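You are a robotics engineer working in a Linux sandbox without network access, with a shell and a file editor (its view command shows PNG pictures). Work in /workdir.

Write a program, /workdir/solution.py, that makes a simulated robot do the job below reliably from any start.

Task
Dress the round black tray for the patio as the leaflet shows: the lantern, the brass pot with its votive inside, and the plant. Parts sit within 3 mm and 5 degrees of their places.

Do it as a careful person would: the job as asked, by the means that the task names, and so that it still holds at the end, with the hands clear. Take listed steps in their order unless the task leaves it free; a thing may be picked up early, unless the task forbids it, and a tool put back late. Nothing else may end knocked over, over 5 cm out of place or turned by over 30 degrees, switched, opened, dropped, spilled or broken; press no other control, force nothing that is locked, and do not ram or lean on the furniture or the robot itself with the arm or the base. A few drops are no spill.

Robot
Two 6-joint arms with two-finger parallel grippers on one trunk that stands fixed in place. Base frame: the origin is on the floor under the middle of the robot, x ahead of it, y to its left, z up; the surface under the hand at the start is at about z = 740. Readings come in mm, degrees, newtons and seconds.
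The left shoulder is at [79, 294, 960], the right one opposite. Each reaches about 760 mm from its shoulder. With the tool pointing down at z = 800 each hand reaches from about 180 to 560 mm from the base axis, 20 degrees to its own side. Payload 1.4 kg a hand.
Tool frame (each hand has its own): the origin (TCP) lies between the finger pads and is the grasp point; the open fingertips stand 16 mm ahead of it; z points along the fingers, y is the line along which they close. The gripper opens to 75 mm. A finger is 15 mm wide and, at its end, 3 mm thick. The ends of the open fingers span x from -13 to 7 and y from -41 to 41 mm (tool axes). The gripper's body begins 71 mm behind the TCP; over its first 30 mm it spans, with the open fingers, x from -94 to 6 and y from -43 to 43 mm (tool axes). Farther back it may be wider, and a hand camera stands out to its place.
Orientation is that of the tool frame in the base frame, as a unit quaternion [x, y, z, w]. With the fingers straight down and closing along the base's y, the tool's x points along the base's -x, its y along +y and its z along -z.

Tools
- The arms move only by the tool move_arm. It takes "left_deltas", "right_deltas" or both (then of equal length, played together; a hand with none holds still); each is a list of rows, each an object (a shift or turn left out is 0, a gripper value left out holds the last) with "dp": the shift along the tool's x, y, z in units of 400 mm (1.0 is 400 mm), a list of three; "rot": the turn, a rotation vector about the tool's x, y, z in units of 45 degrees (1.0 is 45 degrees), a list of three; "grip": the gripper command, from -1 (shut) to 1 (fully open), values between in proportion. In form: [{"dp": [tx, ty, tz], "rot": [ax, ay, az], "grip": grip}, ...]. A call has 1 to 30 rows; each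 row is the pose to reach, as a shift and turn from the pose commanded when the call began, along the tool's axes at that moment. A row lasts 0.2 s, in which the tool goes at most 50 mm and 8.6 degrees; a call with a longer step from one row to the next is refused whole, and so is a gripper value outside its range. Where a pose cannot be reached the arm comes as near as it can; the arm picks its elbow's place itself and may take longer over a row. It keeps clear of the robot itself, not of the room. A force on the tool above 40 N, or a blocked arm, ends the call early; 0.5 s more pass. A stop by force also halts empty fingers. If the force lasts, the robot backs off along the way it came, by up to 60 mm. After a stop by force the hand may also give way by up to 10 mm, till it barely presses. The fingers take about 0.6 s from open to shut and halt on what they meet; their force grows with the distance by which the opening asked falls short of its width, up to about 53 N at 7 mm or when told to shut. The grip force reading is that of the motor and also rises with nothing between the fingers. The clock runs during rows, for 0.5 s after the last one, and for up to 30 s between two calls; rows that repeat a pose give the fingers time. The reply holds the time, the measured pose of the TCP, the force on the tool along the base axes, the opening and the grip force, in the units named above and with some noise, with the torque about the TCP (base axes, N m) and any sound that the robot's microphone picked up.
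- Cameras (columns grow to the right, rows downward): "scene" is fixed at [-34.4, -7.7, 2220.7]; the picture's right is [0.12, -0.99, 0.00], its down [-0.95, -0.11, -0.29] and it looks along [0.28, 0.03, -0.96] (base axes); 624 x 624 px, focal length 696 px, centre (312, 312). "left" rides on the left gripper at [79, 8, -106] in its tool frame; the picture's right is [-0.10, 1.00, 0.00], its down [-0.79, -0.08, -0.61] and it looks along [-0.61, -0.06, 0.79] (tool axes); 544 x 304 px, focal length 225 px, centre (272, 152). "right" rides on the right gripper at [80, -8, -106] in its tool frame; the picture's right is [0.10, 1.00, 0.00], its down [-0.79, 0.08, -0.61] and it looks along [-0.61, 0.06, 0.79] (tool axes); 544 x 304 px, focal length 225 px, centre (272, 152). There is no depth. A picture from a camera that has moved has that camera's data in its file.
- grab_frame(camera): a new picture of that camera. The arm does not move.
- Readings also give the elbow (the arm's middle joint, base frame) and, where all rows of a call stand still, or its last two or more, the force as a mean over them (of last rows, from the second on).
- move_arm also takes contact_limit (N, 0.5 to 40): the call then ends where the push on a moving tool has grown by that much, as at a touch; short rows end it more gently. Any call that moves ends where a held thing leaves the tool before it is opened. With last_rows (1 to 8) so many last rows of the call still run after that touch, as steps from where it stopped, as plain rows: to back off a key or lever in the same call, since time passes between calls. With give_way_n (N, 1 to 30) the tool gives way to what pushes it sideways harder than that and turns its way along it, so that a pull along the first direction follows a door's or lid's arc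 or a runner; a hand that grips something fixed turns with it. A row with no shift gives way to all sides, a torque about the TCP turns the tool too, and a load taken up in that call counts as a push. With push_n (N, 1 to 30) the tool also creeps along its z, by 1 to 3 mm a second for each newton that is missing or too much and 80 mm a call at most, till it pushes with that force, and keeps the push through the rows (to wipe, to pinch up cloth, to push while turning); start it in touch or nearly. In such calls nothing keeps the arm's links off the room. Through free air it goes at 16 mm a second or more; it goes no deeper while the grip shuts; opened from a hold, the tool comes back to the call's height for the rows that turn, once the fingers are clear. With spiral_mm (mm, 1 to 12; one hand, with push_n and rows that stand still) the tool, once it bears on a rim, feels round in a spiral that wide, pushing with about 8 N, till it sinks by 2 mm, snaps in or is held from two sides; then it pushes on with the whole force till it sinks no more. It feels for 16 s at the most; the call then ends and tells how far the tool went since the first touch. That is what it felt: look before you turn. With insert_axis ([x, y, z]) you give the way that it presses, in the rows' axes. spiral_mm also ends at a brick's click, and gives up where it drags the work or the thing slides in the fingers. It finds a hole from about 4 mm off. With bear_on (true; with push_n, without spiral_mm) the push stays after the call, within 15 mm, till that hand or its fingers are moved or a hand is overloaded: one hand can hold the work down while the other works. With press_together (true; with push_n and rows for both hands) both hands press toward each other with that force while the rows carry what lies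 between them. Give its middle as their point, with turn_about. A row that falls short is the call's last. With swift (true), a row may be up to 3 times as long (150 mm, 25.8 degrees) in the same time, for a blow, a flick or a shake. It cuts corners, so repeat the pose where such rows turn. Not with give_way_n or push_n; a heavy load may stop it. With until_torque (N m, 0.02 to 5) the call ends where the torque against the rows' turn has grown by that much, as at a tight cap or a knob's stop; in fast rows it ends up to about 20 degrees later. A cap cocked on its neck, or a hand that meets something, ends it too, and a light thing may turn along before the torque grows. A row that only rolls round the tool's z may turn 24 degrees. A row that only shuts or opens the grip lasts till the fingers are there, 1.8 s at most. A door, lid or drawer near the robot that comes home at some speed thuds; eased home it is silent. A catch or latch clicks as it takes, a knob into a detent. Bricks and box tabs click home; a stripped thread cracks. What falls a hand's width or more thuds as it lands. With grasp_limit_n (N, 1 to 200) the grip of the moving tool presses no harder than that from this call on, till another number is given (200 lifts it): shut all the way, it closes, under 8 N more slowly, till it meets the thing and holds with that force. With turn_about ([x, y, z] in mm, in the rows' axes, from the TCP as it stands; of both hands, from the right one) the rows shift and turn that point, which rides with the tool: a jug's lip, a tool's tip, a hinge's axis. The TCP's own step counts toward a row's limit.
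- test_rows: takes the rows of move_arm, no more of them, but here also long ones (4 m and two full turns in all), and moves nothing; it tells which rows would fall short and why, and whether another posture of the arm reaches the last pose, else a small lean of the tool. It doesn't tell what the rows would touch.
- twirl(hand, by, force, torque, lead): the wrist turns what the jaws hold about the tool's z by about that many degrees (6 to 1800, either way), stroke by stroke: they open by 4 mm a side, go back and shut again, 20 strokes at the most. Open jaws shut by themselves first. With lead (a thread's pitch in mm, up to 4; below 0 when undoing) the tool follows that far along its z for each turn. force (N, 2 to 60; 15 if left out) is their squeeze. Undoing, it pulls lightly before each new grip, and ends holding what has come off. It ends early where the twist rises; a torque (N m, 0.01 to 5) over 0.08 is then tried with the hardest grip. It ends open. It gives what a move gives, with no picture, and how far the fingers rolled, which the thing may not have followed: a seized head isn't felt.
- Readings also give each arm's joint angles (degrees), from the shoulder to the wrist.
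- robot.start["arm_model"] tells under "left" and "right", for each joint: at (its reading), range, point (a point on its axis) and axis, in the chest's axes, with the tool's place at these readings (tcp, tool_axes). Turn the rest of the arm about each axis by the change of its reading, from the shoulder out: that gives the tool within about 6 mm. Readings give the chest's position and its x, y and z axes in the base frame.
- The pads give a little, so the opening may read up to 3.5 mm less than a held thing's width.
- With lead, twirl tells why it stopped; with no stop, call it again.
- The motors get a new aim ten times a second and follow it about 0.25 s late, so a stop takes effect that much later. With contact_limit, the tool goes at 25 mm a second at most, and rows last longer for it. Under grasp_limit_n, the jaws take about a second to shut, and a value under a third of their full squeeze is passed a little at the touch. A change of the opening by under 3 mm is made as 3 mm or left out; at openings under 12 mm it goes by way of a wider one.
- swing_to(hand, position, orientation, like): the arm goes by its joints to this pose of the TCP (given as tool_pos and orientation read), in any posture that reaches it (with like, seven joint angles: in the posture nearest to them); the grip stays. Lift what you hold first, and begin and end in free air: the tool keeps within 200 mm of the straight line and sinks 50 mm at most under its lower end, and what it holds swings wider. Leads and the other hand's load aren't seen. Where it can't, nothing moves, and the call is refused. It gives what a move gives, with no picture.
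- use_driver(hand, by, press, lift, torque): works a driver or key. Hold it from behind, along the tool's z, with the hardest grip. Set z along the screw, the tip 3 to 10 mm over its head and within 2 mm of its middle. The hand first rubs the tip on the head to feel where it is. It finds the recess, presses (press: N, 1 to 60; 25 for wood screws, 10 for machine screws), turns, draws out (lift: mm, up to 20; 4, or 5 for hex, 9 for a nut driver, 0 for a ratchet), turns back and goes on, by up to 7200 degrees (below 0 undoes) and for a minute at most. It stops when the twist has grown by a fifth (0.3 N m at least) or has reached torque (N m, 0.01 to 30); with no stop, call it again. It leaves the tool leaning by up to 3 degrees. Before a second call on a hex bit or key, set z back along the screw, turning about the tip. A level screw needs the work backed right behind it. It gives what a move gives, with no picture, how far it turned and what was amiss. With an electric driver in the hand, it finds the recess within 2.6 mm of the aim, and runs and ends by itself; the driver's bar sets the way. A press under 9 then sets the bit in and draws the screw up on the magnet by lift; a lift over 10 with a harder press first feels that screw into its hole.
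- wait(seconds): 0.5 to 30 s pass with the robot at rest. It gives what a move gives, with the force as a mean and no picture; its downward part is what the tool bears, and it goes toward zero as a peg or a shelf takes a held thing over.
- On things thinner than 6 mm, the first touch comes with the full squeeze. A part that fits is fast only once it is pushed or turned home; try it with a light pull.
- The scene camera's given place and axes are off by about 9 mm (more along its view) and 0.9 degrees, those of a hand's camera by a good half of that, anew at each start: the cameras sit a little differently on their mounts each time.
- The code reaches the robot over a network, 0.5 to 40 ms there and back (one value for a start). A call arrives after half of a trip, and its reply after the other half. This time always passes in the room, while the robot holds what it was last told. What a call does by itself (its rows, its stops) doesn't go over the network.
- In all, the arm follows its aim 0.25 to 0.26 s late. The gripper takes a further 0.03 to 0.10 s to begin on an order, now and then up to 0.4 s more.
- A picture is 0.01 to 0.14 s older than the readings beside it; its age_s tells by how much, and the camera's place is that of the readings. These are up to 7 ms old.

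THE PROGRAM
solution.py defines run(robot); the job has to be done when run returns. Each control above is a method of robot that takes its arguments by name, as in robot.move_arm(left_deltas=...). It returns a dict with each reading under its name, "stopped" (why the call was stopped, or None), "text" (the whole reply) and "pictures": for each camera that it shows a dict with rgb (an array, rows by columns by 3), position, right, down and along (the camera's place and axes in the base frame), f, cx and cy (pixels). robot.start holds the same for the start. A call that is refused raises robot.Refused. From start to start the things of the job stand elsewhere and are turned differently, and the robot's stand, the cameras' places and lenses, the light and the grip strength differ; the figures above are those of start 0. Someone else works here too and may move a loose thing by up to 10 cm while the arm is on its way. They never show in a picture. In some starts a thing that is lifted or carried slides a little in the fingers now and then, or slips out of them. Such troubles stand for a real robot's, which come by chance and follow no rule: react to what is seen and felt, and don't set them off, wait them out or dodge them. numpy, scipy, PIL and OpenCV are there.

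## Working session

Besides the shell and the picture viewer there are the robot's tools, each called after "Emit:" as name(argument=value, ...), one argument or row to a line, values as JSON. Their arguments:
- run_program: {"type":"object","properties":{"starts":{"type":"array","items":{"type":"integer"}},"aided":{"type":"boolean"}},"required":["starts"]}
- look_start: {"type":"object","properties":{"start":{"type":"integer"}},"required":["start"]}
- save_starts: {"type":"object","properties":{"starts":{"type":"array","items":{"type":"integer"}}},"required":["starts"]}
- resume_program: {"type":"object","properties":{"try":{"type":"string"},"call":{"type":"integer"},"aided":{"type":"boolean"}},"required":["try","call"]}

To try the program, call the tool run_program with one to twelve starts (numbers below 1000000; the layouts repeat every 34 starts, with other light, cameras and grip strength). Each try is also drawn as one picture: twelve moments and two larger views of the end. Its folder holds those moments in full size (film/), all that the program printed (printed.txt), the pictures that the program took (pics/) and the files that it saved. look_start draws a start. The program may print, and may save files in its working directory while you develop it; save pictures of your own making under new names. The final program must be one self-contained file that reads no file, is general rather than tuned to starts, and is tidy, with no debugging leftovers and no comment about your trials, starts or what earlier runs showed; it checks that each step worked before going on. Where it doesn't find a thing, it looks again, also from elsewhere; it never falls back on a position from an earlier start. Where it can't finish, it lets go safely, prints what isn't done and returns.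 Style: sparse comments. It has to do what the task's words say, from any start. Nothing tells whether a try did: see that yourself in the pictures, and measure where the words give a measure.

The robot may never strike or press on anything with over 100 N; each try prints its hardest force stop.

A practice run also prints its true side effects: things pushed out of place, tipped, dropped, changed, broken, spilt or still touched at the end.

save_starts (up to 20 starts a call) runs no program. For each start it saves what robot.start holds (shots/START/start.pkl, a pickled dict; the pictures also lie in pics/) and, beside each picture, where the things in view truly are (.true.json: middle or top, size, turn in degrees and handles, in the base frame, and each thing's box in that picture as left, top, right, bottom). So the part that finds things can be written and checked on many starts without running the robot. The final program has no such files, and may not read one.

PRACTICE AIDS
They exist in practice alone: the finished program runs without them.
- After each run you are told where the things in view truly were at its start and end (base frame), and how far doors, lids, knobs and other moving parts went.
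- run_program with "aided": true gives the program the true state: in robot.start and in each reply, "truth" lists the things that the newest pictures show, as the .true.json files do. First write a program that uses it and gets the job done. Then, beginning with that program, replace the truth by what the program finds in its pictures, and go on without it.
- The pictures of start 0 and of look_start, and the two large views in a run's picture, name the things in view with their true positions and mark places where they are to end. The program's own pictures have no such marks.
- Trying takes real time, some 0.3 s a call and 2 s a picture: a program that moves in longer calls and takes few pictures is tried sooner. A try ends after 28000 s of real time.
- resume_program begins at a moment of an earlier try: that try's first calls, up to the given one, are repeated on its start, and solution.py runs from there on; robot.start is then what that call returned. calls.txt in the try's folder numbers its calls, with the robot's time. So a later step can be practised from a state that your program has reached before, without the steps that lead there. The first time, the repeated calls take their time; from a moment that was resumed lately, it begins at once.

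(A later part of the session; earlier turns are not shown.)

```bash
cd /workdir && cat t151.py; cat t152.py; cat t153.py; cat dev/exp_nudge.py
```

```text
# final sprig leans in dev runs: runs...
import sys,pickle,glob,os;import numpy as np
np.set_printoptions(precision=1,suppress=True,linewidth=200)
H=np.array([(x,y) for x in(-24.5,24.5) for y in(-24.5,24.5)])
allv=[];worst=[]
for d in sorted(sum((glob.glob(f'runs/{r}*') for r in sys.argv[1:]),[])):
    if not os.path.exists(d+'/truth.pkl'): continue
    log=pickle.load(open(d+'/truth.pkl','rb'));last={};pl=None;tray=None
    for c,(n,k,r) in enumerate(log):
        t=r.get('truth') or []
        for x in t:
            if 'planter' in x['name']: pl=x
            if x['name']=='round tray': tray=x
        if pl is None: continue
        a=np.radians((pl['yaw']+45)%90-45);R=np.array([[np.cos(a),-np.sin(a)],[np.sin(a),np.cos(a)]])
        for x in t:
            if 'boxwood' in x['name'] and abs(x['centre'][2]-858)<2.5:
                e=np.array(x['centre'][:2])-np.array(pl['centre'][:2])-H@R.T
                i=np.linalg.norm(e,axis=1).argmin()
                if np.linalg.norm(e[i])<7: last[i]=(e[i],x['tilt'],np.array(x['centre'][:2])-np.array(tray['centre'][:2])-(7.7,-84.7)-H[i])
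    print(d[5:],' '.join(f"{i}:{last[i][0]} t{last[i][1]} a{np.linalg.norm(last[i][2]):.1f}" for i in sorted(last)))
    allv+=[(i,*v[0],v[1],np.linalg.norm(v[2])) for i,v in last.items()]
    if last: worst.append((max(np.linalg.norm(v[0]) for v in last.values()),max(np.linalg.norm(v[2]) for v in last.values())))
v=np.array(allv);r=np.linalg.norm(v[:,1:3],axis=1)
print(len(v),'rel >3',(r>3).mean(),'>2.5',(r>2.5).mean(),'abs>3',(v[:,4]>3).mean(),'runs',(np.array(worst)>3).mean(0))
print(np.histogram(r,np.arange(0,4.6,.5))[0],np.histogram(v[:,3],np.arange(0,5.1,.5))[0])
# per planting: lean (ahead, side) after release, after each nudge look, next view, final
import sys,pickle,glob,os,re;import numpy as np
from scipy.spatial.transform import Rotation as Ro
np.set_printoptions(precision=1,suppress=True,linewidth=220)
H=np.array([(x,y) for x in(-24.5,24.5) for y in(-24.5,24.5)])
for d in sorted(sum((glob.glob(f'runs/{r}*') for r in sys.argv[1:]),[])):
    if not os.path.exists(d+'/truth.pkl'): continue
    log=pickle.load(open(d+'/log.pkl','rb'));pl=None;seen=[{} for _ in log]
    for c,(n,k,r) in enumerate(log):
        t=r.get('truth') or []
        for x in t:
            if 'planter' in x['name']: pl=x
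        if pl is None or n!='grab_frame': continue
        a=np.radians((pl['yaw']+45)%90-45);R=np.array([[np.cos(a),-np.sin(a)],[np.sin(a),np.cos(a)]])
        for x in t:
            if 'boxwood' in x['name'] and abs(x['centre'][2]-858)<3.5:
                e=np.array(x['centre'][:2])-np.array(pl['centre'][:2])-H@R.T
                i=np.linalg.norm(e,axis=1).argmin()
                if np.linalg.norm(e[i])<7: seen[c][i]=(e[i],x['tilt'],x['yaw'])
    txt=open(d+'/log.txt').read()
    rel=[int(x) for x in re.findall(r'\[(\d+)\] release',txt)]
    nud=[(int(a),b) for a,b in re.findall(r'\[(\d+)\] nudge (.*)',txt)]
    done=set()
    for c in rel:
        new=[i for cc in range(c,c+12) for i in seen[cc] if i not in done]
        if not new: continue
        i=new[0];done.add(i)
        q=[log[cc][2] for cc in range(c-1,c+1) if 'right_orientation' in log[cc][2]][0]
        z=Ro.from_quat(q['right_orientation']).as_matrix()[:,2];ah=z[:2]/np.linalg.norm(z[:2]);B=np.array([ah,[-ah[1],ah[0]]])
        s=[];prev=None
        for cc in range(c,len(log)):
            if i in seen[cc]:
                e,t,y=seen[cc][i];key=(tuple(np.round(e)),t)
                if key!=prev: s.append(f"+{cc-c}:{B@e}t{t}y{y:.0f}");prev=key
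        print(d[5:].replace('_start','/'),c,i,'ah%.0f'%np.degrees(np.arctan2(ah[1],ah[0])),' '.join(s),'| N',[b.split('[')[1][:-1].split() for a,b in nud if c<a<c+16][-1:])
import sys,glob,re,collections,numpy as np
np.set_printoptions(precision=2,suppress=True,linewidth=200)
D=collections.defaultdict(list)
for f in sorted(sum((glob.glob(f'runs/{r}*/log.txt') for r in sys.argv[1:]),[])):
    t=open(f).read()
    for x in re.findall(r'\] EXP (.*)',t):
        x=eval(x);D[x[0]].append(x)
    print(f,len(re.findall('TROUBLE',t)),sorted(float(w) for w in re.findall(r'regrip (.*)',t))[::9])
for v in sorted(D):
    rows=[x for x in D[v] if x[3] and x[5]]
    h=lambda k:np.bincount([min(x[k][2],4) for x in rows if x[k]],minlength=5)
    r=np.array([np.hypot(*x[5][:2]) for x in rows])
    print(v,len(rows),'tilt at',h(3),'mid',h(4) if rows[0][4] else '','end',h(5),'r>3',(r>3).sum(),'r>2.5',(r>2.5).sum(),'mean at',np.mean([x[3][:2] for x in rows],0),'end',np.mean([x[5][:2] for x in rows],0))
if '-v' in sys.argv:
    for v in sorted(D):
        for x in D[v]:
            if x[5] and x[5][2]>=2: print(x)
import sys; sys.path.insert(0,'/workdir/dev')
import prog as P, harness as H, numpy as np, contextlib, random
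from prog import *
VARIANTS='FGFG'
def lean(job,seat,ahead):
    t=P.DBG.truth;pl=[x for x in t if 'planter' in x['name']];sp=[x for x in t if 'boxwood' in x['name']]
    if not pl or not sp: return None
    want=(seat.spot()-job.planter.spot())[:2]+pl[0]['centre'][:2]
    x=min(sp,key=lambda x:norm(x['centre'][:2]-want));e=x['centre'][:2]-want
    return [round(float(e@ahead[:2]),1),round(float(e@np.cross(UP,ahead)[:2]),1),x['tilt'],x['centre'][2]] if norm(e)<9 else None
def leave_upright(self,arm,seat,tool):
    sprig, ahead, watcher = arm.held, unit(tool[:3, 2] * [1, 1, 0]), self.other(arm)
    home=seat.spot()
    def fork(depth): return pose(tool[:3, :3], seat.spot() + [0, 0, 108] + (depth - 16) * ahead) @ shift(*-FINGERTIP)
    order=list(VARIANTS*2);random.shuffle(order)
    for n,v in enumerate(order):
        drift=np.zeros(3);base=shift(*(seat.spot()-home))@tool
        if n:
            arm.grip(50);arm.glide(base@shift(z=-12),4.);self.look(arm,self.planter);arm.glide(base);arm.grip(0,8);P.dbg('regrip',arm.width)
        pivot = seat.spot() + [0, 0, SPRIG_DEPTH / 2]
        with contextlib.suppress(Trouble):
            arm.glide(pose(turn(3.3 * RAD * np.cross(ahead, UP)), pivot) @ shift(*-pivot - [0, 0, .5]) @ base, touching=True)
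        if not n: sprig.hand_to(None)
        arm.grip(50);arm.hold=None
        self.socket(sprig, seat.spot())
        arm.glide(fork(-14), 4.)
        arm.grip(32)
        self.look(arm, self.planter)
        for depth in (-3.5, -1.4, -.6, -.1, .3) if v=='F' else (-3.5,-1.9,-1.1,-.6,-.2):
            arm.glide(shift(*-drift) @ fork(depth))
            self.look(arm, self.planter)
            off = gap(arm.tool() @ shift(*FINGERTIP), fork(depth) @ shift(*FINGERTIP))[:3]
            if depth + off @ ahead > (-.7 if v=='F' else -1.2): break
            drift += .6 * np.clip(off, -2.5, 2.5)
        at=lean(self,seat,ahead);mid=None
        arm.send([arm.command]*3,44)
        if v=='E':
            for w in 35.5,39,44: arm.send([arm.command]*2,w)
        if v=='D': arm.glide(shift(*-4*ahead)@arm.tool(),.4)
        mid=None
        arm.glide(arm.tool() @ shift(z=-25), 4.)
        self.look(arm,self.planter)
        P.dbg('EXP',repr((v,n,np.round(off@np.c_[ahead,np.cross(UP,ahead),UP]+[depth,0,0],1).tolist(),at,mid,lean(self,seat,ahead))))
def dress(self):
    self.persist(self.explore)
    self.persist(self.fit_part,'planter')
    self.fit_sprigs()
P.Gardener.leave_upright=leave_upright;P.Job.dress=dress
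def run(robot):
    H.harness(robot,P,P.run)
```

```bash
cd /workdir && export OMP_NUM_THREADS=1 && python t151.py 049 050 && python t152.py 049 050 | cut -c1-260 | awk '{print}' | grep -E "t[34]y[-0-9]+ \| N" ; grep -n "SPRIG\|LEAVES\|^HOLES" src/b_shapes.py src/a_geom.py src/e_scene.py | head -20
```

```text
049_start329 0:[-2.5 -0.5] t2 a1.2 1:[-2.5  1.5] t3 a2.5 2:[-0.5  0.5] t0 a1.4 3:[-0.5  0.5] t0 a1.4
049_start388 0:[1.5 1.5] t3 a3.6 1:[1.5 0.5] t3 a3.0 2:[1.5 0.5] t2 a3.0 3:[-0.5  1.5] t2 a2.3
049_start422 0:[1.5 1.5] t2 a3.8 1:[0.5 0.5] t0 a2.9 2:[0.5 0.5] t0 a2.9 3:[0.5 0.5] t0 a2.9
049_start442 0:[-0.5  2.5] t3 a2.2 1:[-0.5  0.5] t0 a0.3 2:[0.5 0.5] t1 a0.8 3:[0.5 0.5] t0 a0.8
049_start445 0:[0.5 0.5] t0 a1.1 1:[0.5 1.5] t0 a0.8 2:[1.5 1.5] t2 a1.8 3:[0.5 0.5] t0 a1.1
049_start448 0:[2.5 1.5] t2 a5.0 1:[ 2.5 -0.5] t2 a4.0 2:[0.5 1.5] t0 a3.7 3:[0.5 1.5] t0 a3.7
049_start452 0:[0.5 0.5] t0 a2.0 1:[0.5 0.5] t0 a2.0 2:[ 1.5 -2.5] t3 a4.7 3:[0.5 0.5] t0 a2.0
049_start453 0:[ 0.5 -0.5] t1 a1.4 1:[ 0.5 -0.5] t0 a1.4 2:[-0.5  0.5] t0 a2.2 3:[1.5 0.5] t1 a0.3
049_start454 1:[-1.5 -1.5] t2 a1.4 2:[0.5 0.5] t0 a1.4 3:[0.5 0.5] t0 a1.4
049_start456 0:[ 0.5 -0.5] t0 a1.8 1:[ 0.5 -0.5] t0 a1.8 2:[-0.5 -0.5] t0 a0.8 3:[ 0.5 -0.5] t0 a1.8
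050_start612 0:[0.5 1.5] t2 a2.2 1:[1.5 0.5] t1 a2.8 2:[0.5 0.5] t0 a1.8 3:[-0.5  0.5] t0 a0.8
050_start613 0:[-0.5  1.5] t1 a1.2 1:[0.5 1.5] t2 a1.4 2:[-0.5  0.5] t0 a0.3 3:[0.5 0.5] t0 a0.8
050_start614 0:[0.5 0.5] t0 a0.3 1:[1.5 1.5] t2 a1.4 2:[1.5 1.5] t2 a1.4 3:[ 0.5 -0.5] t0 a0.8
050_start615 0:[1.5 0.5] t1 a1.1 1:[0.5 0.5] t0 a0.8 2:[0.5 0.5] t0 a0.8 3:[0.5 0.5] t0 a0.8
050_start616 0:[-0.5  0.5] t1 a1.2 1:[0.5 0.5] t0 a0.3 2:[0.5 0.5] t0 a0.3 3:[0.5 0.5] t0 a0.3
050_start617 0:[ 0.5 -0.5] t1 a2.0 1:[1.5 1.5] t1 a1.8 2:[0.5 0.5] t0 a1.1 3:[-1.5 -2.5] t4 a4.0
050_start618 0:[-1.5  1.5] t2 a1.2 1:[0.5 0.5] t0 a1.8 2:[0.5 0.5] t0 a1.8 3:[0.5 0.5] t0 a1.8
050_start619 0:[1.1 1.9] t1 a2.8 1:[1.9 0.9] t2 a2.2 2:[0.1 0.1] t0 a1.4 3:[ 0.9 -2.9] t3 a2.0
050_start620 0:[1.5 0.5] t1 a1.1 1:[0.5 0.5] t0 a0.8 2:[2.5 0.5] t3 a2.0 3:[1.5 0.5] t0 a1.1
050_start621 0:[0.5 1.5] t1 a1.4 1:[0.5 0.5] t0 a0.8 2:[1.5 2.5] t3 a2.8 3:[0.5 0.5] t0 a0.8
79 rel >3 0.012658227848101266 >2.5 0.12658227848101267 abs>3 0.12658227848101267 runs [0.1 0.2]
[ 1 43  0 15 10  9  1  0  0] [44  0 12  0 14  0  8  0  1  0]
049/329 568 1 ah18 +4:[-2.5  0.3]t3y94 +8:[-1.9 -1. ]t1y94 +10:[ 0.3 -0.6]t0y94 +13:[-1.9  2.2]t3y94 | N [['0.17', '-0.9', '0.18']]
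049/388 584 1 ah21 +4:[ 1.6 -0.1]t3y62 | N [['-0.25', '0.32', '-0.01']]
049/388 662 0 ah40 +4:[-3.5 -0.3]t4y-94 +6:[-1.5  0.6]t2y-93 +8:[-0.7 -0.1]t1y-93 +12:[2.1 0.2]t3y-90 | N [['3.93', '0.87', '2.2']]
049/442 622 0 ah39 +4:[-3.5 -0.3]t4y144 +6:[-2.1 -0.2]t2y144 +8:[-0.7 -0.1]t2y145 +10:[0.6 1.5]t2y144 +13:[1.2 2.2]t3y144 | N [['1.02', '2.16', '1.81']]
049/452 459 2 ah70 +4:[-2.9  0.6]t4y143 +6:[-1.6 -0. ]t2y143 +8:[ 0.6 -0.3]t0y143 +10:[ 1.9 -0.9]t1y143 +13:[-0.9 -1.9]t3y143 | N [['1.33', '-1.21', '1.78']]
050/617 447 3 ah41 +4:[-2.8 -0.9]t4y109 +6:[-1.4 -0.8]t3y110 +8:[-0.7 -0. ]t2y110 +10:[ 1.5 -0.6]t0y110 +13:[-1.5  0.6]t3y110 +162:[-1.5  0.6]t2y110 +165:[-2.8 -0.9]t4y110 | N [['1.46', '-1.32', '2.23']]
050/619 649 3 ah50 +4:[-2.9 -1.1]t4y140 +8:[-1.5 -1.2]t2y140 +10:[-0.9 -2. ]t2y140 +13:[-1.6 -2.6]t3y140 | N [['0.5', '-1.56', '1.12']]
050/620 461 2 ah71 +4:[-2.5 -0.3]t2y25 +8:[ 1.3 -2.2]t3y26 | N [['0.19', '-0.65', '0.21']]
050/621 515 2 ah73 +4:[-2.5 -0.2]t3y176 +6:[-0.6  0.3]t2y177 +8:[ 2.8 -0.7]t3y-180 | N [['0.18', '1.97', '0.21']]
src/b_shapes.py:128:HOLES = circle(34.6, 78.1, (45 + 90 * np.arange(4)) * RAD)
src/b_shapes.py:133:LEAVES, SPRIG_DEPTH = 101., 34.
src/b_shapes.py:177:        walls=[(3.5, 5, 3.5, 55, GREEN)], kg=.02, tip=True, give=4, waist=LEAVES),
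src/e_scene.py:7:SPRIG_RESTS = (23, [0]), (63, [0]), (45, [-20, 20, 40]), (107, [90]), (130, [0, 30, 60])
src/e_scene.py:8:SPRIG_PROBES = np.array(
src/e_scene.py:298:            points = middles[:, None] + SPRIG_PROBES[:, :1] * across[:, None] + (SPRIG_PROBES[:, 1:2] - LEAVES) * axes[:, None]
src/e_scene.py:305:                group = SPRIG_PROBES[:, 2] == k
src/e_scene.py:312:        shares = self.sprig_shares([(view, self.greenery(view))], (T @ [0, 0, LEAVES, 1])[None, :3], T[None, :3, 2])
src/e_scene.py:330:            for foot in holes - [0, 0, SPRIG_DEPTH] if host.T is not None else ():
src/e_scene.py:380:            score, middle, axis = max((likeliest(*rest) for rest in SPRIG_RESTS), key=lambda found: found[0])
src/e_scene.py:385:                sprig.put(along(axis, middle - LEAVES * axis), sigmas((4, 4, 2), (1.5, 1.5, 3)) if abs(axis[Z]) < .01 else sigmas(4, 3))
```

```bash
cd /workdir && sed -n 120,200p src/b_shapes.py && cat src/d_vision.py
```

```text
    parts = [np.linspace(a, b, int(norm(b - a) / step) + 1, endpoint=False) for a, b in zip(points, points[1:])]
    return np.vstack(parts + [points[-1:]])


def outline(corners, tint):
    return [(a, b, tint) for a, b in zip(corners, corners[1:])]


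HOLES = circle(34.6, 78.1, (45 + 90 * np.arange(4)) * RAD)
SOCKETS = circle(56.6, 40., (45 + 90 * np.arange(4)) * RAD)
FINGER = np.array([[-42, 0, -37.9], [-16.7, 0, 1.6], [-4.5, 0, 15.4], [5.7, 0, 15.3], [7.2, 2.1, 14.1],
                   [9.3, 5.7, -15.4], [12.5, 18.1, -53.8], [17.4, 15.1, -63.2]])
OPEN = 75.
LEAVES, SPRIG_DEPTH = 101., 34.

SHAPES = {
    'tray': Shape(
        [(0, 0), (159.5, 0), (161, 19.5), (157.5, 19.5), (156, 6), (0, 6)],
        [(160.7, 18, DARK, IN, FAR), (159, 3.5, DARK, IN, NEAR), (155, 8.3, PALE, IN, FAR)],
        paint=[(130, 6, 'black'), (60, 6, 'black')]),
    'lantern base': Shape(
        [(0, 0), (56, 0), (59.5, 4), (59.5, 15.5), (56.2, 15.5), (56.2, 7), (28.2, 7), (28.2, 27.5), (25.3, 27.5), (25.3, 7), (0, 7)],
        [(59.25, 15.3, PALE, IN, ALL), (56.2, 15.1, PALE, OUT, FAR), (28.1, 27.3, PALE, IN, ALL), (25.4, 27.3, PALE, OUT, ALL)],
        paint=[(52, 10, 'white'), (35, 10, 'white'), (4, 20, 'white')], kg=.17),
    'candle': Shape(
        [(0, 0), (23, 0), (23, 79.5), (4, 78), (3, 90), (0, 90)],
        [(22.4, 79.5, PALE, IN, FAR), (22.9, 1.3, PALE, IN, NEAR)], [(23, 6, 23, 76, PALE), (3.8, 81, 2.4, 88, GOLD)],
        paint=[(14, 79, 'cream'), (14, 40, 'cream'), (14, 5, 'cream')], kg=.08, fades=PALE, waist=40),
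    'sleeve': Shape(
        [(48.2, 0), (54, 0), (54, 149.5), (48.2, 149.5), (48.2, 0)],
        [(54.1, 148.8, PALE, IN, ALL), (48.2, 149.4, PALE, OUT, ALL), (53.8, .9, PALE, IN, NEAR)], [(54, 5, 54, 145, PALE)],
        paint=[(51, 149, 'white')], kg=.36, waist=75),
    'lantern lid': Shape(
        [(0, 0), (47, 0), (47, 6), (55, 6), (55, 10.5), (41, 15), (40, 21), (9, 25), (11, 27), (11, 42.5), (0, 42.5)],
        [(55.3, 10.2, PALE, IN, ALL), (40.9, 20.9, PALE, IN, NEAR), (41.2, 16.4, PALE, OUT, NEAR),
         (11.8, 41.2, PALE, OUT, FAR), (10.9, 25.9, PALE, OUT, NEAR)],
        paint=[(48, 12, 'white'), (30, 22, 'white'), (5, 42, 'black')], kg=.13),
    'pot': Shape(
        [(0, 0), (42, 0), (52, 16), (52.5, 61.5), (48.6, 61.5), (48.6, 20), (41, 4.5), (23, 4.5), (23, 12), (21, 12), (21, 4.5), (0, 4.5)],
        [(52.3, 61.3, BRASS, IN, ALL), (49, 61.1, BRASS, OUT, ALL), (41.2, 5, BRASS, IN, FAR),
         (22.3, 12.2, BRASS, OUT, FAR), (20, 5, BRASS, IN, FAR)],
        [(52.2, 20, 52.3, 58, BRASS)], paint=[(46, 60, 'brass'), (25, 30, 'brass')], kg=.2, waist=34),
    'votive': Shape(
        [(0, 0), (20, 0), (20, 43.5), (17.5, 43.5), (17.5, 37), (0, 37)],
        [(19.8, 43, PINK, IN, FAR), (17.8, 37.3, GREEN, IN, FAR), (17.6, 43, GREEN, IN, NEAR), (19.5, .8, PINK, IN, NEAR)],
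        [(20, 4, 20, 40, PINK)], paint=[(18.5, 42, 'pink'), (7, 40, 'cream')], kg=.05, fades=PINK, waist=22),
    'pot lid': Shape(
        [(0, 0), (47.5, 0), (47.5, 5), (52.3, 5), (52.3, 9.5), (40, 19), (30, 23), (5, 28), (8.3, 32), (8.3, 44), (0, 44.5)],
        [((52.1, 47, 40, 30), (9.5, 14.6, 19.6, 23), GOLD, IN, ALL), ((8.6, 8.6, 7.9, 6.3), (31.4, 42.7, 44.4, 45.2), ANY, EITHER, ALL)],
        paint=[(45, 12, 'brass'), (22, 22, 'brass')], kg=.1),
    'planter': Shape(
        [(0, 0), (53, 0), (56.3, 97), (51.1, 97), (51.1, 77.5), (0, 77.5)],
        [(56.6, 96.7, PALE, IN, ALL), (51.1, 96.6, PALE, OUT, ALL)]
        + [(r, z, PALE, side, ALL, x, y) for x, y, z in HOLES for r, side in ((7.05, IN), (4.05, OUT))],
        paint=[(53.8, 97, 'white'), (12, 80, 'moss')], kg=.4, waist=49),
    'sprig': Shape(
        [(0, 0), (3.5, 2), (3.5, 62), (17, 72), (22, 90), (22, 118), (12, 136), (0, 138)],
        walls=[(3.5, 5, 3.5, 55, GREEN)], kg=.02, tip=True, give=4, waist=LEAVES),
    'block': Shape(
        [(-55, 0), (55, 0), (55, 40), (-55, 40)], depth=110,
        lines=outline([(55, 55, 40), (-55, 55, 40), (-55, -55, 40), (55, -55, 40), (55, 55, 40)], PALE),
        rings=[(4.3, z, PALE, OUT, ALL, x, y) for x, y, z in SOCKETS],
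        paint=[(48, 40, 'white'), (20, 40, 'white')]),
    'leaflet': Shape(
        [(0, 0), (193, 0), (193, 2), (6, 2), (48, 80), (134, 110), (134, 265)], depth=420,
        lines=outline([(80, 210, 158), (0, 210, 1), (0, -210, 1), (80, -210, 158)], PALE)),
    'hand': Shape(
        [(0, 0), (9, 0), (9, 9)],
        lines=outline((FINGER + [0, OPEN / 2, 0])[::-1], DARK) + outline((FINGER + [0, OPEN / 2, 0]) * [1, -1, 1], DARK)),
}


# ---------------------------------------------------------------- seeing

WOOD = np.array([.56, .44, .31])


class Thing:
    """A thing and its pose: in the room, or in the tool frame of the arm that holds it."""

    def __init__(self, belief, name):
        self.belief, self.name, self.shape = belief, name, SHAPES[name]
        self.index = belief.add(self, np.zeros(6))
        self.T = self.holder = None
        self.missed, self.shaded = 0, False

    def nudge(self, step):
        if self.T is not None:
            self.T = nudged(self.T, step)

    def put(self, T, sigma):
        self.T, self.holder, self.missed, self.shaded = T, None, 0, False
        self.belief.reset(self.index, sigma)

    def pose(self):
        return self.holder.tool() @ self.T if self.holder else self.T

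    def spot(self):
        return self.pose()[:3, 3]

    def middle(self):
        return (self.pose() @ [0, 0, self.shape.height / 2, 1])[:3]

    def tilt(self):
        return np.arccos(np.clip(self.pose()[Z, Z], -1, 1))

    def jacobian(self):
        J = self.holder.jacobian(self.spot()) if self.holder else np.zeros((6, len(self.belief.P)))
        J[:, self.index] = both(self.holder.tool()) if self.holder else np.eye(6)
        return J

    def spread(self, mm, degrees, about=None):
        """The covariance of a shift and a turn about some point, along the room's axes. Fingers leave little play across them."""
        root = np.diag(sigmas(mm, degrees))
        if self.holder:
            tool = self.holder.tool()
            root, about = both(tool) * [1, .4, 1, .6, 1, .6] @ both(tool).T @ root, tool[:3, 3]
        root = lever(np.zeros(3) if about is None else self.spot() - about) @ root
        return root @ root.T

    def loosen(self, mm, degrees=0., about=None):
        axes = both(self.holder.tool()) if self.holder else np.eye(6)
        self.belief.P[np.ix_(self.index, self.index)] += axes.T @ self.spread(mm, degrees, about) @ axes

    def hand_to(self, arm):
        """From now on it rides with this arm, or with None stands in the room."""
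        T, J = self.pose(), self.jacobian()
        if arm:
            J = both(arm.tool()).T @ (J - arm.jacobian(T[:3, 3]))
            T = inverse(arm.tool()) @ T
            arm.held = self
            arm.friction.expect_load(self.shape.kg)
        elif self.holder:
            self.holder.held = None
            self.holder.friction.expect_load(0)
        self.belief.remap(self.index, J)
        self.T, self.holder = T, arm


def pixels(points):
    return points[..., :2] / np.maximum(points[..., 2:], 1.) * FOCAL + CENTRE


def sample(image, uv, how=cv2.INTER_LINEAR):
    count = uv.size // 2
    flat = np.zeros((count // 256 + 1, 256, 2), np.float32)
    flat.reshape(-1, 2)[:count] = uv.reshape(-1, 2)
    return cv2.remap(image, flat, None, how).reshape(flat.size // 2, -1)[:count].reshape(uv.shape[:-1] + image.shape[2:])


class Fit:
    """A pose in the camera frame, its information matrix, the step still wanted, and how well its edges matched.

    likeness: the same, but allowing a stem to look thicker or thinner, as it does before some backgrounds.
    """

    def __init__(self, T, H, rest, count, match, likeness):
        self.T, self.H, self.rest, self.count, self.match, self.likeness = T, H, rest, count, match, likeness


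class View:
    """One picture from a hand camera."""

    def __init__(self, rgb, arm):
        self.arm, self.rgb = arm, rgb
        self.lab = cv2.GaussianBlur(cv2.cvtColor(np.float32(rgb) / 255, cv2.COLOR_RGB2Lab), (0, 0), .7)
        self.free = np.ones((HEIGHT, WIDTH), np.uint8)
        self.depth = np.full((HEIGHT, WIDTH), 1e4, np.float32)
        self.fits = {}
        self.camera = arm.camera()

    def mask_hand(self):
        T, half = inverse(self.arm.lens()), self.arm.width / 2
        finger = np.vstack([FINGER, [[-60, 0, -60], [12, 0, -63]]]) + [0, half, 0]
        rail = np.array([[x, y, z] for x, z in ((12, -61), (17, -64), (12, -100), (-60, -100)) for y in (-half - 20, half + 20)])
        for points in (finger[[0, 1, 2, 3, 4, 5, 9, 8]], finger[[0, 5, 6, 7, 9, 8]], rail):
            for side in (1, -1):
                cv2.fillConvexPoly(self.free, cv2.convexHull(np.int32(pixels(carry(T, points * [1, side, 1])) + .5)), 0)
        self.free = cv2.erode(self.free, np.ones((7, 7), np.uint8), borderValue=0)
        self.depth *= self.free

    def mask_arm(self, arm):
        """Notes what the other arm hides."""
        centres, radii, _ = arm.balls(arm.q, arm.width)
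        centres = carry(inverse(self.camera), centres)
        for centre, radius in zip(centres, radii):
            if radius and centre[Z] > max(radius, .5 * norm(centre)):
                size = int(1.15 * radius * FOCAL * norm(centre) / centre[Z] ** 2)
                disc = cv2.circle(np.zeros_like(self.free), np.int32(pixels(centre)).tolist(), size, 1, -1) > 0
                self.depth[disc] = np.minimum(self.depth[disc], centre[Z])
        for finger in np.split(centres[radii == 0], 2):
            if (finger[:, Z] > .3 * norm(finger, axis=1)).all():
                patch = cv2.fillConvexPoly(np.zeros_like(self.free), cv2.convexHull(np.int32(pixels(finger))), 1) > 0
                self.depth[patch] = np.minimum(self.depth[patch], finger[:, Z].mean())

    def shows(self, points):
        return (points[..., Z] > 25) & (points[..., Z] < sample(self.depth, pixels(points), cv2.INTER_NEAREST))

    def slope(self, tint, blur, masked):
        """The direction in which a tint grows, faded out where it hardly does."""
        image = cv2.GaussianBlur(self.lab if tint == ANY else self.lab @ TINTS[tint], (0, 0), blur)
        g = np.stack([cv2.Sobel(image, cv2.CV_32F, 1, 0), cv2.Sobel(image, cv2.CV_32F, 0, 1)], -1) * (blur + .5) / 8
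        if tint == ANY:
            g = np.take_along_axis(g, (g * g).sum(3).argmax(2)[..., None, None], 2)[:, :, 0]
        return g / np.sqrt((g * g).sum(2, keepdims=True) + 3) * (self.free[..., None] if masked else 1)

    def score(self, edges, poses, blur):
        """How well the edges lie on the picture's, and how much of them shows, for each of many poses."""
        if len(poses) > 600:
            return np.hstack([self.score(edges, some, blur) for some in np.array_split(poses, len(poses) // 600 + 1)])
        points = carry(poses, edges[:, :3])
        uv = pixels(points)
        way = unit(pixels(carry(poses, edges[:, :3] + .2 * edges[:, 3:6])) - uv)
        total = np.zeros(uv.shape[:-1])
        for tint in np.unique(edges[:, 6]).astype(int):
            k = edges[:, 6] == tint
            g = sample(self.slope(tint, blur, not self.free.all()), uv[:, k])
            fit = g[..., 0] * way[:, k, 1] - g[..., 1] * way[:, k, 0]
            total[:, k] = np.where(edges[k, 7] == EITHER, abs(fit), fit * edges[k, 7])
        shown = self.shows(points)
        return np.array([(np.maximum(total * total * total, -.2) * shown).mean(1), shown.mean(1)])

    def visible(self, shape, T, others=(), faded=None):
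        """The edges that show. Those of the faded tint count with any contrast."""
        edges = shape.edges(T)
        edges[edges[:, 6] == faded, 6:] = ANY, EITHER
        if len(edges):
            edges = edges[self.shows(carry(T, edges[:, :3]))]
        if len(edges) and shape is not SHAPES['hand']:
            edges = edges[~shape.hides(edges[:, :3], inverse(T)[:3, 3], 2., -.8)]
        for other, there in others:
            if len(edges):
                back = inverse(there)
                edges = edges[~other.hides(carry(back @ T, edges[:, :3]), back[:3, 3], 4., 1.5)]
        return edges

    def linear(self, edges, T):
        """Each edge point's pixel, its normal there, and how a step of the pose moves it along that."""
        points = carry(T, edges[:, :3])
        uv = pixels(points)
        way = unit(pixels(carry(T, edges[:, :3] + .2 * edges[:, 3:6])) - uv)
        normal = np.c_[way[:, 1], -way[:, 0]]
        g = np.c_[normal, -(normal * points[:, :2]).sum(1) / points[:, Z]] * FOCAL / points[:, 2:]
        return uv, normal, np.c_[g, np.cross(points - T[:3, 3], g)]

    def offsets(self, edges, uv, normal, reach):
        """How far along its normal each edge point lies from the picture's edge, and that edge's strength."""
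        s = np.arange(-reach - 1, reach + 1.1, .5)
        lab = sample(self.lab, uv[:, None] + normal[:, None] * s[:, None], cv2.INTER_CUBIC)
        change, s = lab[:, 2:] - lab[:, :-2], s[2:-2]
        size = norm(change, axis=2)
        wanted = (change * TINTS[edges[:, 6].astype(int), None]).sum(2)
        wanted = np.where(edges[:, 7:] == EITHER, size, np.minimum(size, 3 * wanted * edges[:, 7:]))[:, 1:-1]
        a, b, c = size[:, :-2], size[:, 1:-1], size[:, 2:]
        peaks = np.where((b >= a) & (b >= c), np.maximum(wanted, 0), 0)
        k = np.arange(len(uv)), (np.sqrt(peaks) * np.exp(-(s / reach) ** 2)).argmax(1)
        fine = .25 * (a - c)[k] / np.minimum((a - 2 * b + c)[k], -1e-6)
        return s[k[1]] + np.clip(fine, -.5, .5), peaks[k]

    def search(self, edges, T, S, spread):
        """The best of many poses drawn from the covariance S, which is worth so many pixels."""
        random = np.random.default_rng(0)
        edges = edges[::max(1, len(edges) // 110)]
        values, axes = np.linalg.eigh(S)
        root, best, scale = axes * np.sqrt(np.maximum(values, 0)), np.zeros(6), 1.
        while spread * scale > .5:
            blur = float(np.clip(np.round(spread * scale / 4), .5, 4))
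            draws = best + scale * random.normal(size=(int(np.clip(250 * spread * scale, 300, 4000)), 6))
            draws[0] = best
            score = self.score(edges, nudged(T, draws @ root.T), blur)[0]
            best, scale = draws[(score - .003 * (draws ** 2).sum(1)).argmax()], scale * .35
        return nudged(T, root @ best)

    def fit(self, shape, T, S, others=(), faded=None):
        """Lays a shape's edges on the picture's, starting from the pose T with the covariance S."""
        edges, start = self.visible(shape, T, others, faded), T
        if len(edges) < 14:
            return None
        G = self.linear(edges, T)[2]
        spread = np.percentile(np.sqrt(((G @ S) * G).sum(1)), 80)
        if spread > 1:
            T = self.search(edges, T, S, spread)
            edges = self.visible(shape, T, others, faded)
            if len(edges) < 14:
                return None
        for reach in (3, 2.5, 2, 2, 2):
            uv, normal, G = self.linear(edges, T)
            d, strength = self.offsets(edges, uv, normal, reach)
            weight = np.clip((strength - .8) / 4, 0, 1) / (1 + (d / (.28 * reach)) ** 2) ** 1.5 / .45 ** 2
            swell = edges[:, 7] * weight
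            pull, total = G.T @ swell, abs(swell).sum() + 1 / (1. if shape.tip else .15) ** 2
            H = G.T @ (G * weight[:, None]) - np.outer(pull, pull) / total
            b = G.T @ (weight * d) - pull * (swell @ d) / total
            off = gap(T, start)
            step = S @ np.linalg.solve(np.eye(6) + H @ S, b + H @ off) - off
            T, b = nudged(T, step), b - H @ step
        rest = np.linalg.solve(H + np.diag(sigmas(30, 20) ** -2), b)
        swollen = shape.tip * edges[:, 7] * np.clip(swell @ d / total, -1.3, 1.3)
        matches = [np.mean((abs(d - allowed) < .9) & (strength > 1.8)) for allowed in (0, swollen)]
        fit = Fit(T, H, rest, len(edges), matches[0], max(matches))
        fit.edges = edges  # dbg
        fit.d, fit.weight, fit.G = d, weight, G  # dbg
        return fit

    def colours(self, wood):
        """Masks of the parts' colours, with the light's cast taken out by the table's colour."""
        h, s, v = cv2.split(cv2.cvtColor(cv2.GaussianBlur(np.float32(self.rgb), (0, 0), .8) * np.float32(WOOD / wood), cv2.COLOR_RGB2HSV))
        masks = {'black': (v < .42) & (s < .3), 'white': (v > .38) & (s < .22),
                 'cream': (v > .42) & (s > .09) & (s < .36) & (h > 36) & (h < 70),
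                 'brass': (h > 24) & (h < 62) & ((s > .62) | (h > 43) & (s > .35)),
                 'pink': ((h > 320) | (h < 24)) & (s > .14),
                 'moss': (h > 54) & (h < 115) & (s > .15) & (v < .55)}
        return {name: np.uint8(mask) * self.free for name, mask in masks.items()}
```

```bash
cd /workdir && sed -n 1,150p src/e_scene.py; grep -n "def socket" -A14 src/*.py; grep -n "def leafy" -A6 src/*.py
```

```text
# ---------------------------------------------------------------- the scene

SLIDES = (.8, (1, 1, 3), 2), (.8, (2, 2, 13), 3), (.5, (7, 7, 9), 10)
SHOVES = (.62, (5, 5, .3), (.3, .3, 4)), (.62, (12, 12, 1), (1, 1, 10))
SPRIG_RESTS = (23, [0]), (63, [0]), (45, [-20, 20, 40]), (107, [90]), (130, [0, 30, 60])
SPRIG_PROBES = np.array(
    [(r, z, 0) for r, z in ((0, 72), (0, 86), (0, 101), (0, 116), (0, 130), (12, 85), (-12, 85), (13, 102), (-13, 102), (11, 119), (-11, 119))]
    + [(0, z, 1) for z in (4, 12, 20, 28, 36, 44, 52)]
    + [(r, z, 2) for r, z in ((28, 85), (-28, 85), (28, 115), (-28, 115), (0, 145), (14, 141), (-14, 141))]
    + [(r, z, 3) for r, z in ((0, -6), (9, 15), (-9, 15), (9, 35), (-9, 35), (12, 54), (-12, 54))], float)
SLAB = Shape([(-152, 0), (152, 0), (152, 68), (-152, 68)], depth=1040), shift(z=829)
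PROP = Shape([(0, 0), (193, 0), (134, 265)], depth=250)
BOARD = np.array([(20, -210, 40), (20, 210, 40), (134, 210, 265), (134, -210, 265)], float)
TRUNK = Shape([(-130, 0), (50, 0), (50, 550), (-130, 550)], depth=280), shift(z=890)


class Scene:
    """All that is known about the arms and the things, and the ways to learn more by looking."""

    def __init__(self, robot):
        self.robot, self.belief = robot, Belief()
        self.left, self.right = self.arms = [Arm(self, name) for name in ('left', 'right')]
        self.parts = {name: Thing(self.belief, name) for name in SHAPES if name not in ('hand', 'sprig')}
        self.sprigs = [Thing(self.belief, 'sprig') for _ in HOLES]
        self.tray, self.planter, self.leaflet, self.block = (self.parts[name] for name in ('tray', 'planter', 'leaflet', 'block'))
        self.wood, self.setbacks = {}, 0
        self.random = np.random.default_rng(0)

    def known(self):
        return [thing for thing in [*self.parts.values(), *self.sprigs] if thing.T is not None]

    def bodies(self, ignore=()):
        """Shapes and poses of the things and of the robot's stand."""
        things = [thing for thing in self.known() if thing not in ignore]
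        return [(thing.shape, thing.pose()) for thing in things] + [(PROP, self.leaflet.T)] * (self.leaflet in things) + [SLAB]

    def other(self, arm):
        return self.right if arm is self.left else self.left

    def look(self, arm, *first):
        """Takes a picture and refines all estimates by it."""
        picture = self.robot.grab_frame(camera=arm.name)['pictures'][arm.name]
        arm.pictured(picture)
        view = View(picture['rgb'], arm)
        dbg_view(self, view, 'before', first)
        if arm.hand_looks < 4 and arm.width > OPEN - 1 and not arm.held:
            self.see_hand(view)
        view.mask_hand()
        view.mask_arm(self.other(arm))
        eye = arm.camera()[:3, 3]
        rest = sorted(self.known(), key=lambda thing: norm(thing.spot() - eye) / thing.shape.radius ** .5)
        for thing in [*first, *(thing for thing in rest if thing not in first)]:
            self.track(view, thing, thing in first or thing.missed > 0)
        view.camera, view.q, view.lash = arm.camera(), arm.q, arm.lash
        dbg_view(self, view, 'after', first)
        return view

    def absorb(self, fit, relative, blur):
        H = np.linalg.solve(np.eye(6) + fit.H * blur ** 2, fit.H)

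        def measure():
            T, J = relative()
            return gap(fit.T, T) + fit.rest, J

        self.belief.fuse(measure, H)

    def rest(self, thing, host, spot, play):
        """Takes into account that a thing stands flat on a spot of its host, within some play."""
        def measure():
            left = np.r_[spot() - thing.spot(), np.cross(thing.pose()[:3, 2], [0, 0, 1])]
            return left, thing.jacobian() - lever(thing.spot() - host.spot()) @ host.jacobian() * [[1], [1], [1], [0], [0], [0]]

        self.belief.fuse(measure, np.diag(sigmas((play, play, .6), (.3, .3, 1e3)) ** -2))

    def see_hand(self, view):
        arm = view.arm

        def relative():
            lens, J = arm.lens(), np.zeros((6, len(self.belief.P)))
            J[:, arm.index[LENS]] = -both(lens).T @ lever(-lens[:3, 3])
            return inverse(lens), J

        T, J = relative()
        fit = view.fit(SHAPES['hand'], T, J @ self.belief.P @ J.T)
        dbg('hand', arm.name, fit and (fit.count, round(fit.match, 2)))
        if fit and fit.match > .6:
            self.absorb(fit, relative, sigmas(.25, .25))
            arm.hand_looks += 1

    def relative(self, arm, thing):
        """A thing's pose as an arm's camera sees it, and how that depends on the estimates."""
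        camera = arm.camera()
        return inverse(camera) @ thing.pose(), both(camera).T @ (thing.jacobian() - arm.jacobian(thing.spot(), True))

    def in_front(self, arm, thing):
        back = inverse(arm.camera())
        return [(shape, back @ T) for shape, T in self.bodies([thing])]

    def hidden(self, points, eye, ignore, *margins):
        return any(shape.hides(carry(inverse(T), points), (inverse(T) @ np.r_[eye, 1])[:3], *margins).any() for shape, T in self.bodies(ignore))

    def covered(self, thing):
        """Whether a part as wide as it stands or hangs close over it, and shades its edges."""
        offsets = [other.spot() - thing.spot() for other in self.parts.values()
                   if other is not thing and other.T is not None and -8 < other.shape.radius - thing.shape.radius < 40]
        return not thing.holder and any(norm(off[:2]) < 20 and -2 < off[Z] < thing.shape.height + 12 for off in offsets)

    def track(self, view, thing, follow=False):
        """Refines the estimates by one thing's outline. follow: also if it has moved a little."""
        arm = view.arm
        T, J = self.relative(arm, thing)
        if norm(T[:3, 3]) > 700 or not len(view.visible(thing.shape, T)):
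            return None
        S, others = J @ self.belief.P @ J.T, self.in_front(arm, thing)
        faded, lattice = thing.shape.fades if thing.shaded else None, thing.name == 'sleeve'
        if lattice and thing.holder is self.other(arm):
            faded, follow = PALE, False  # from the side, any of its rows may pass for its foot
        fit, moved = view.fit(thing.shape, T, S, others, faded), None
        if lattice and thing.holder is arm and fit and fit.count < 130:
            return None  # a glimpse of it fits in too many ways
        axes = both(arm.camera())
        for content, *slip in (SLIDES if thing.holder else SHOVES) if follow and fit and fit.count >= 24 else ():
            if fit.match < content / (1 + (thing is self.tray)):
                again = view.fit(thing.shape, T, S + axes.T @ thing.spread(*slip) @ axes, others, faded)
                sure = .85 if fit.count < 60 and self.covered(thing) else .6
                if again and again.match > max(sure, fit.match + (1 - content) / 2 + 3 / fit.count) and again.count > .7 * fit.count:
                    dbg('moved', thing.name, fit.match, again.match, gap(again.T, fit.T) / sigmas(1, 1))
                    fit, moved = again, slip
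        for slide in (-8, 8, -16, 16) if follow and thing.shape.tip and fit and fit.count >= 20 and fit.match < .8 else ():
            slip = 4 * abs(thing.pose()[:3, 2]), 0
            again = view.fit(thing.shape, T @ shift(z=slide), S + axes.T @ thing.spread(*slip) @ axes, others)
            if again and again.match > max(.87, fit.match + .12 + 2 / fit.count) and again.count > .9 * fit.count:
                dbg('moved along', slide, fit.count, fit.match, again.count, again.match, gap(again.T, fit.T) / sigmas(1, 1))
                fit, moved = again, (4 * slip[0] + 1, 1)
        if moved:
            thing.loosen(*moved)
        view.fits[thing] = fit
        if fit and fit.match > .45:
            self.absorb(fit, lambda: self.relative(arm, thing), sigmas((.2, .2, .4), .35))
            thing.missed = 0
        elif fit and fit.count >= 30 and fit.likeness < .25 and not self.covered(thing):
            thing.missed += 1
        if thing.name == 'votive' and not thing.holder and fit and fit.match > .4 and self.wrong_end(view, thing):
            dbg('FLIP', thing.name)
            thing.put(thing.T @ shift(z=thing.shape.height) @ spin(X, np.pi), sigmas(3, 2))
        return fit

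    def wrong_end(self, view, votive):
src/e_scene.py:327:    def socket(self, sprig, near):
src/e_scene.py-328-        """Takes a sprig to stand in the hole of the block or the planter that is close to this point. False if there is none."""
src/e_scene.py-329-        for host, holes in (self.block, SOCKETS), (self.planter, HOLES):
src/e_scene.py-330-            for foot in holes - [0, 0, SPRIG_DEPTH] if host.T is not None else ():
src/e_scene.py-331-                def spot():
src/e_scene.py-332-                    return (host.pose() @ np.r_[foot, 1])[:3]
src/e_scene.py-333-
src/e_scene.py-334-                if norm((spot() - near)[:2]) < 22:
src/e_scene.py-335-                    sprig.put(shift(*spot()), sigmas(8, 3))
src/e_scene.py-336-                    self.rest(sprig, host, spot, .7)
src/e_scene.py-337-                    sprig.loosen(0, 2)
src/e_scene.py-338-                    return True
src/e_scene.py-339-        return False
src/e_scene.py-340-
src/e_scene.py-341-    def find_sprigs(self, views, sprigs):
src/e_scene.py:310:    def leafy(self, view, sprig):
src/e_scene.py-311-        T = sprig.pose()
src/e_scene.py-312-        shares = self.sprig_shares([(view, self.greenery(view))], (T @ [0, 0, LEAVES, 1])[None, :3], T[None, :3, 2])
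src/e_scene.py-313-        dbg('leafy', shares[:, 0])
src/e_scene.py-314-        return shares[0, 0] > .55
src/e_scene.py-315-
src/e_scene.py-316-    def sprig_score(self, maps, middles, axes):
```

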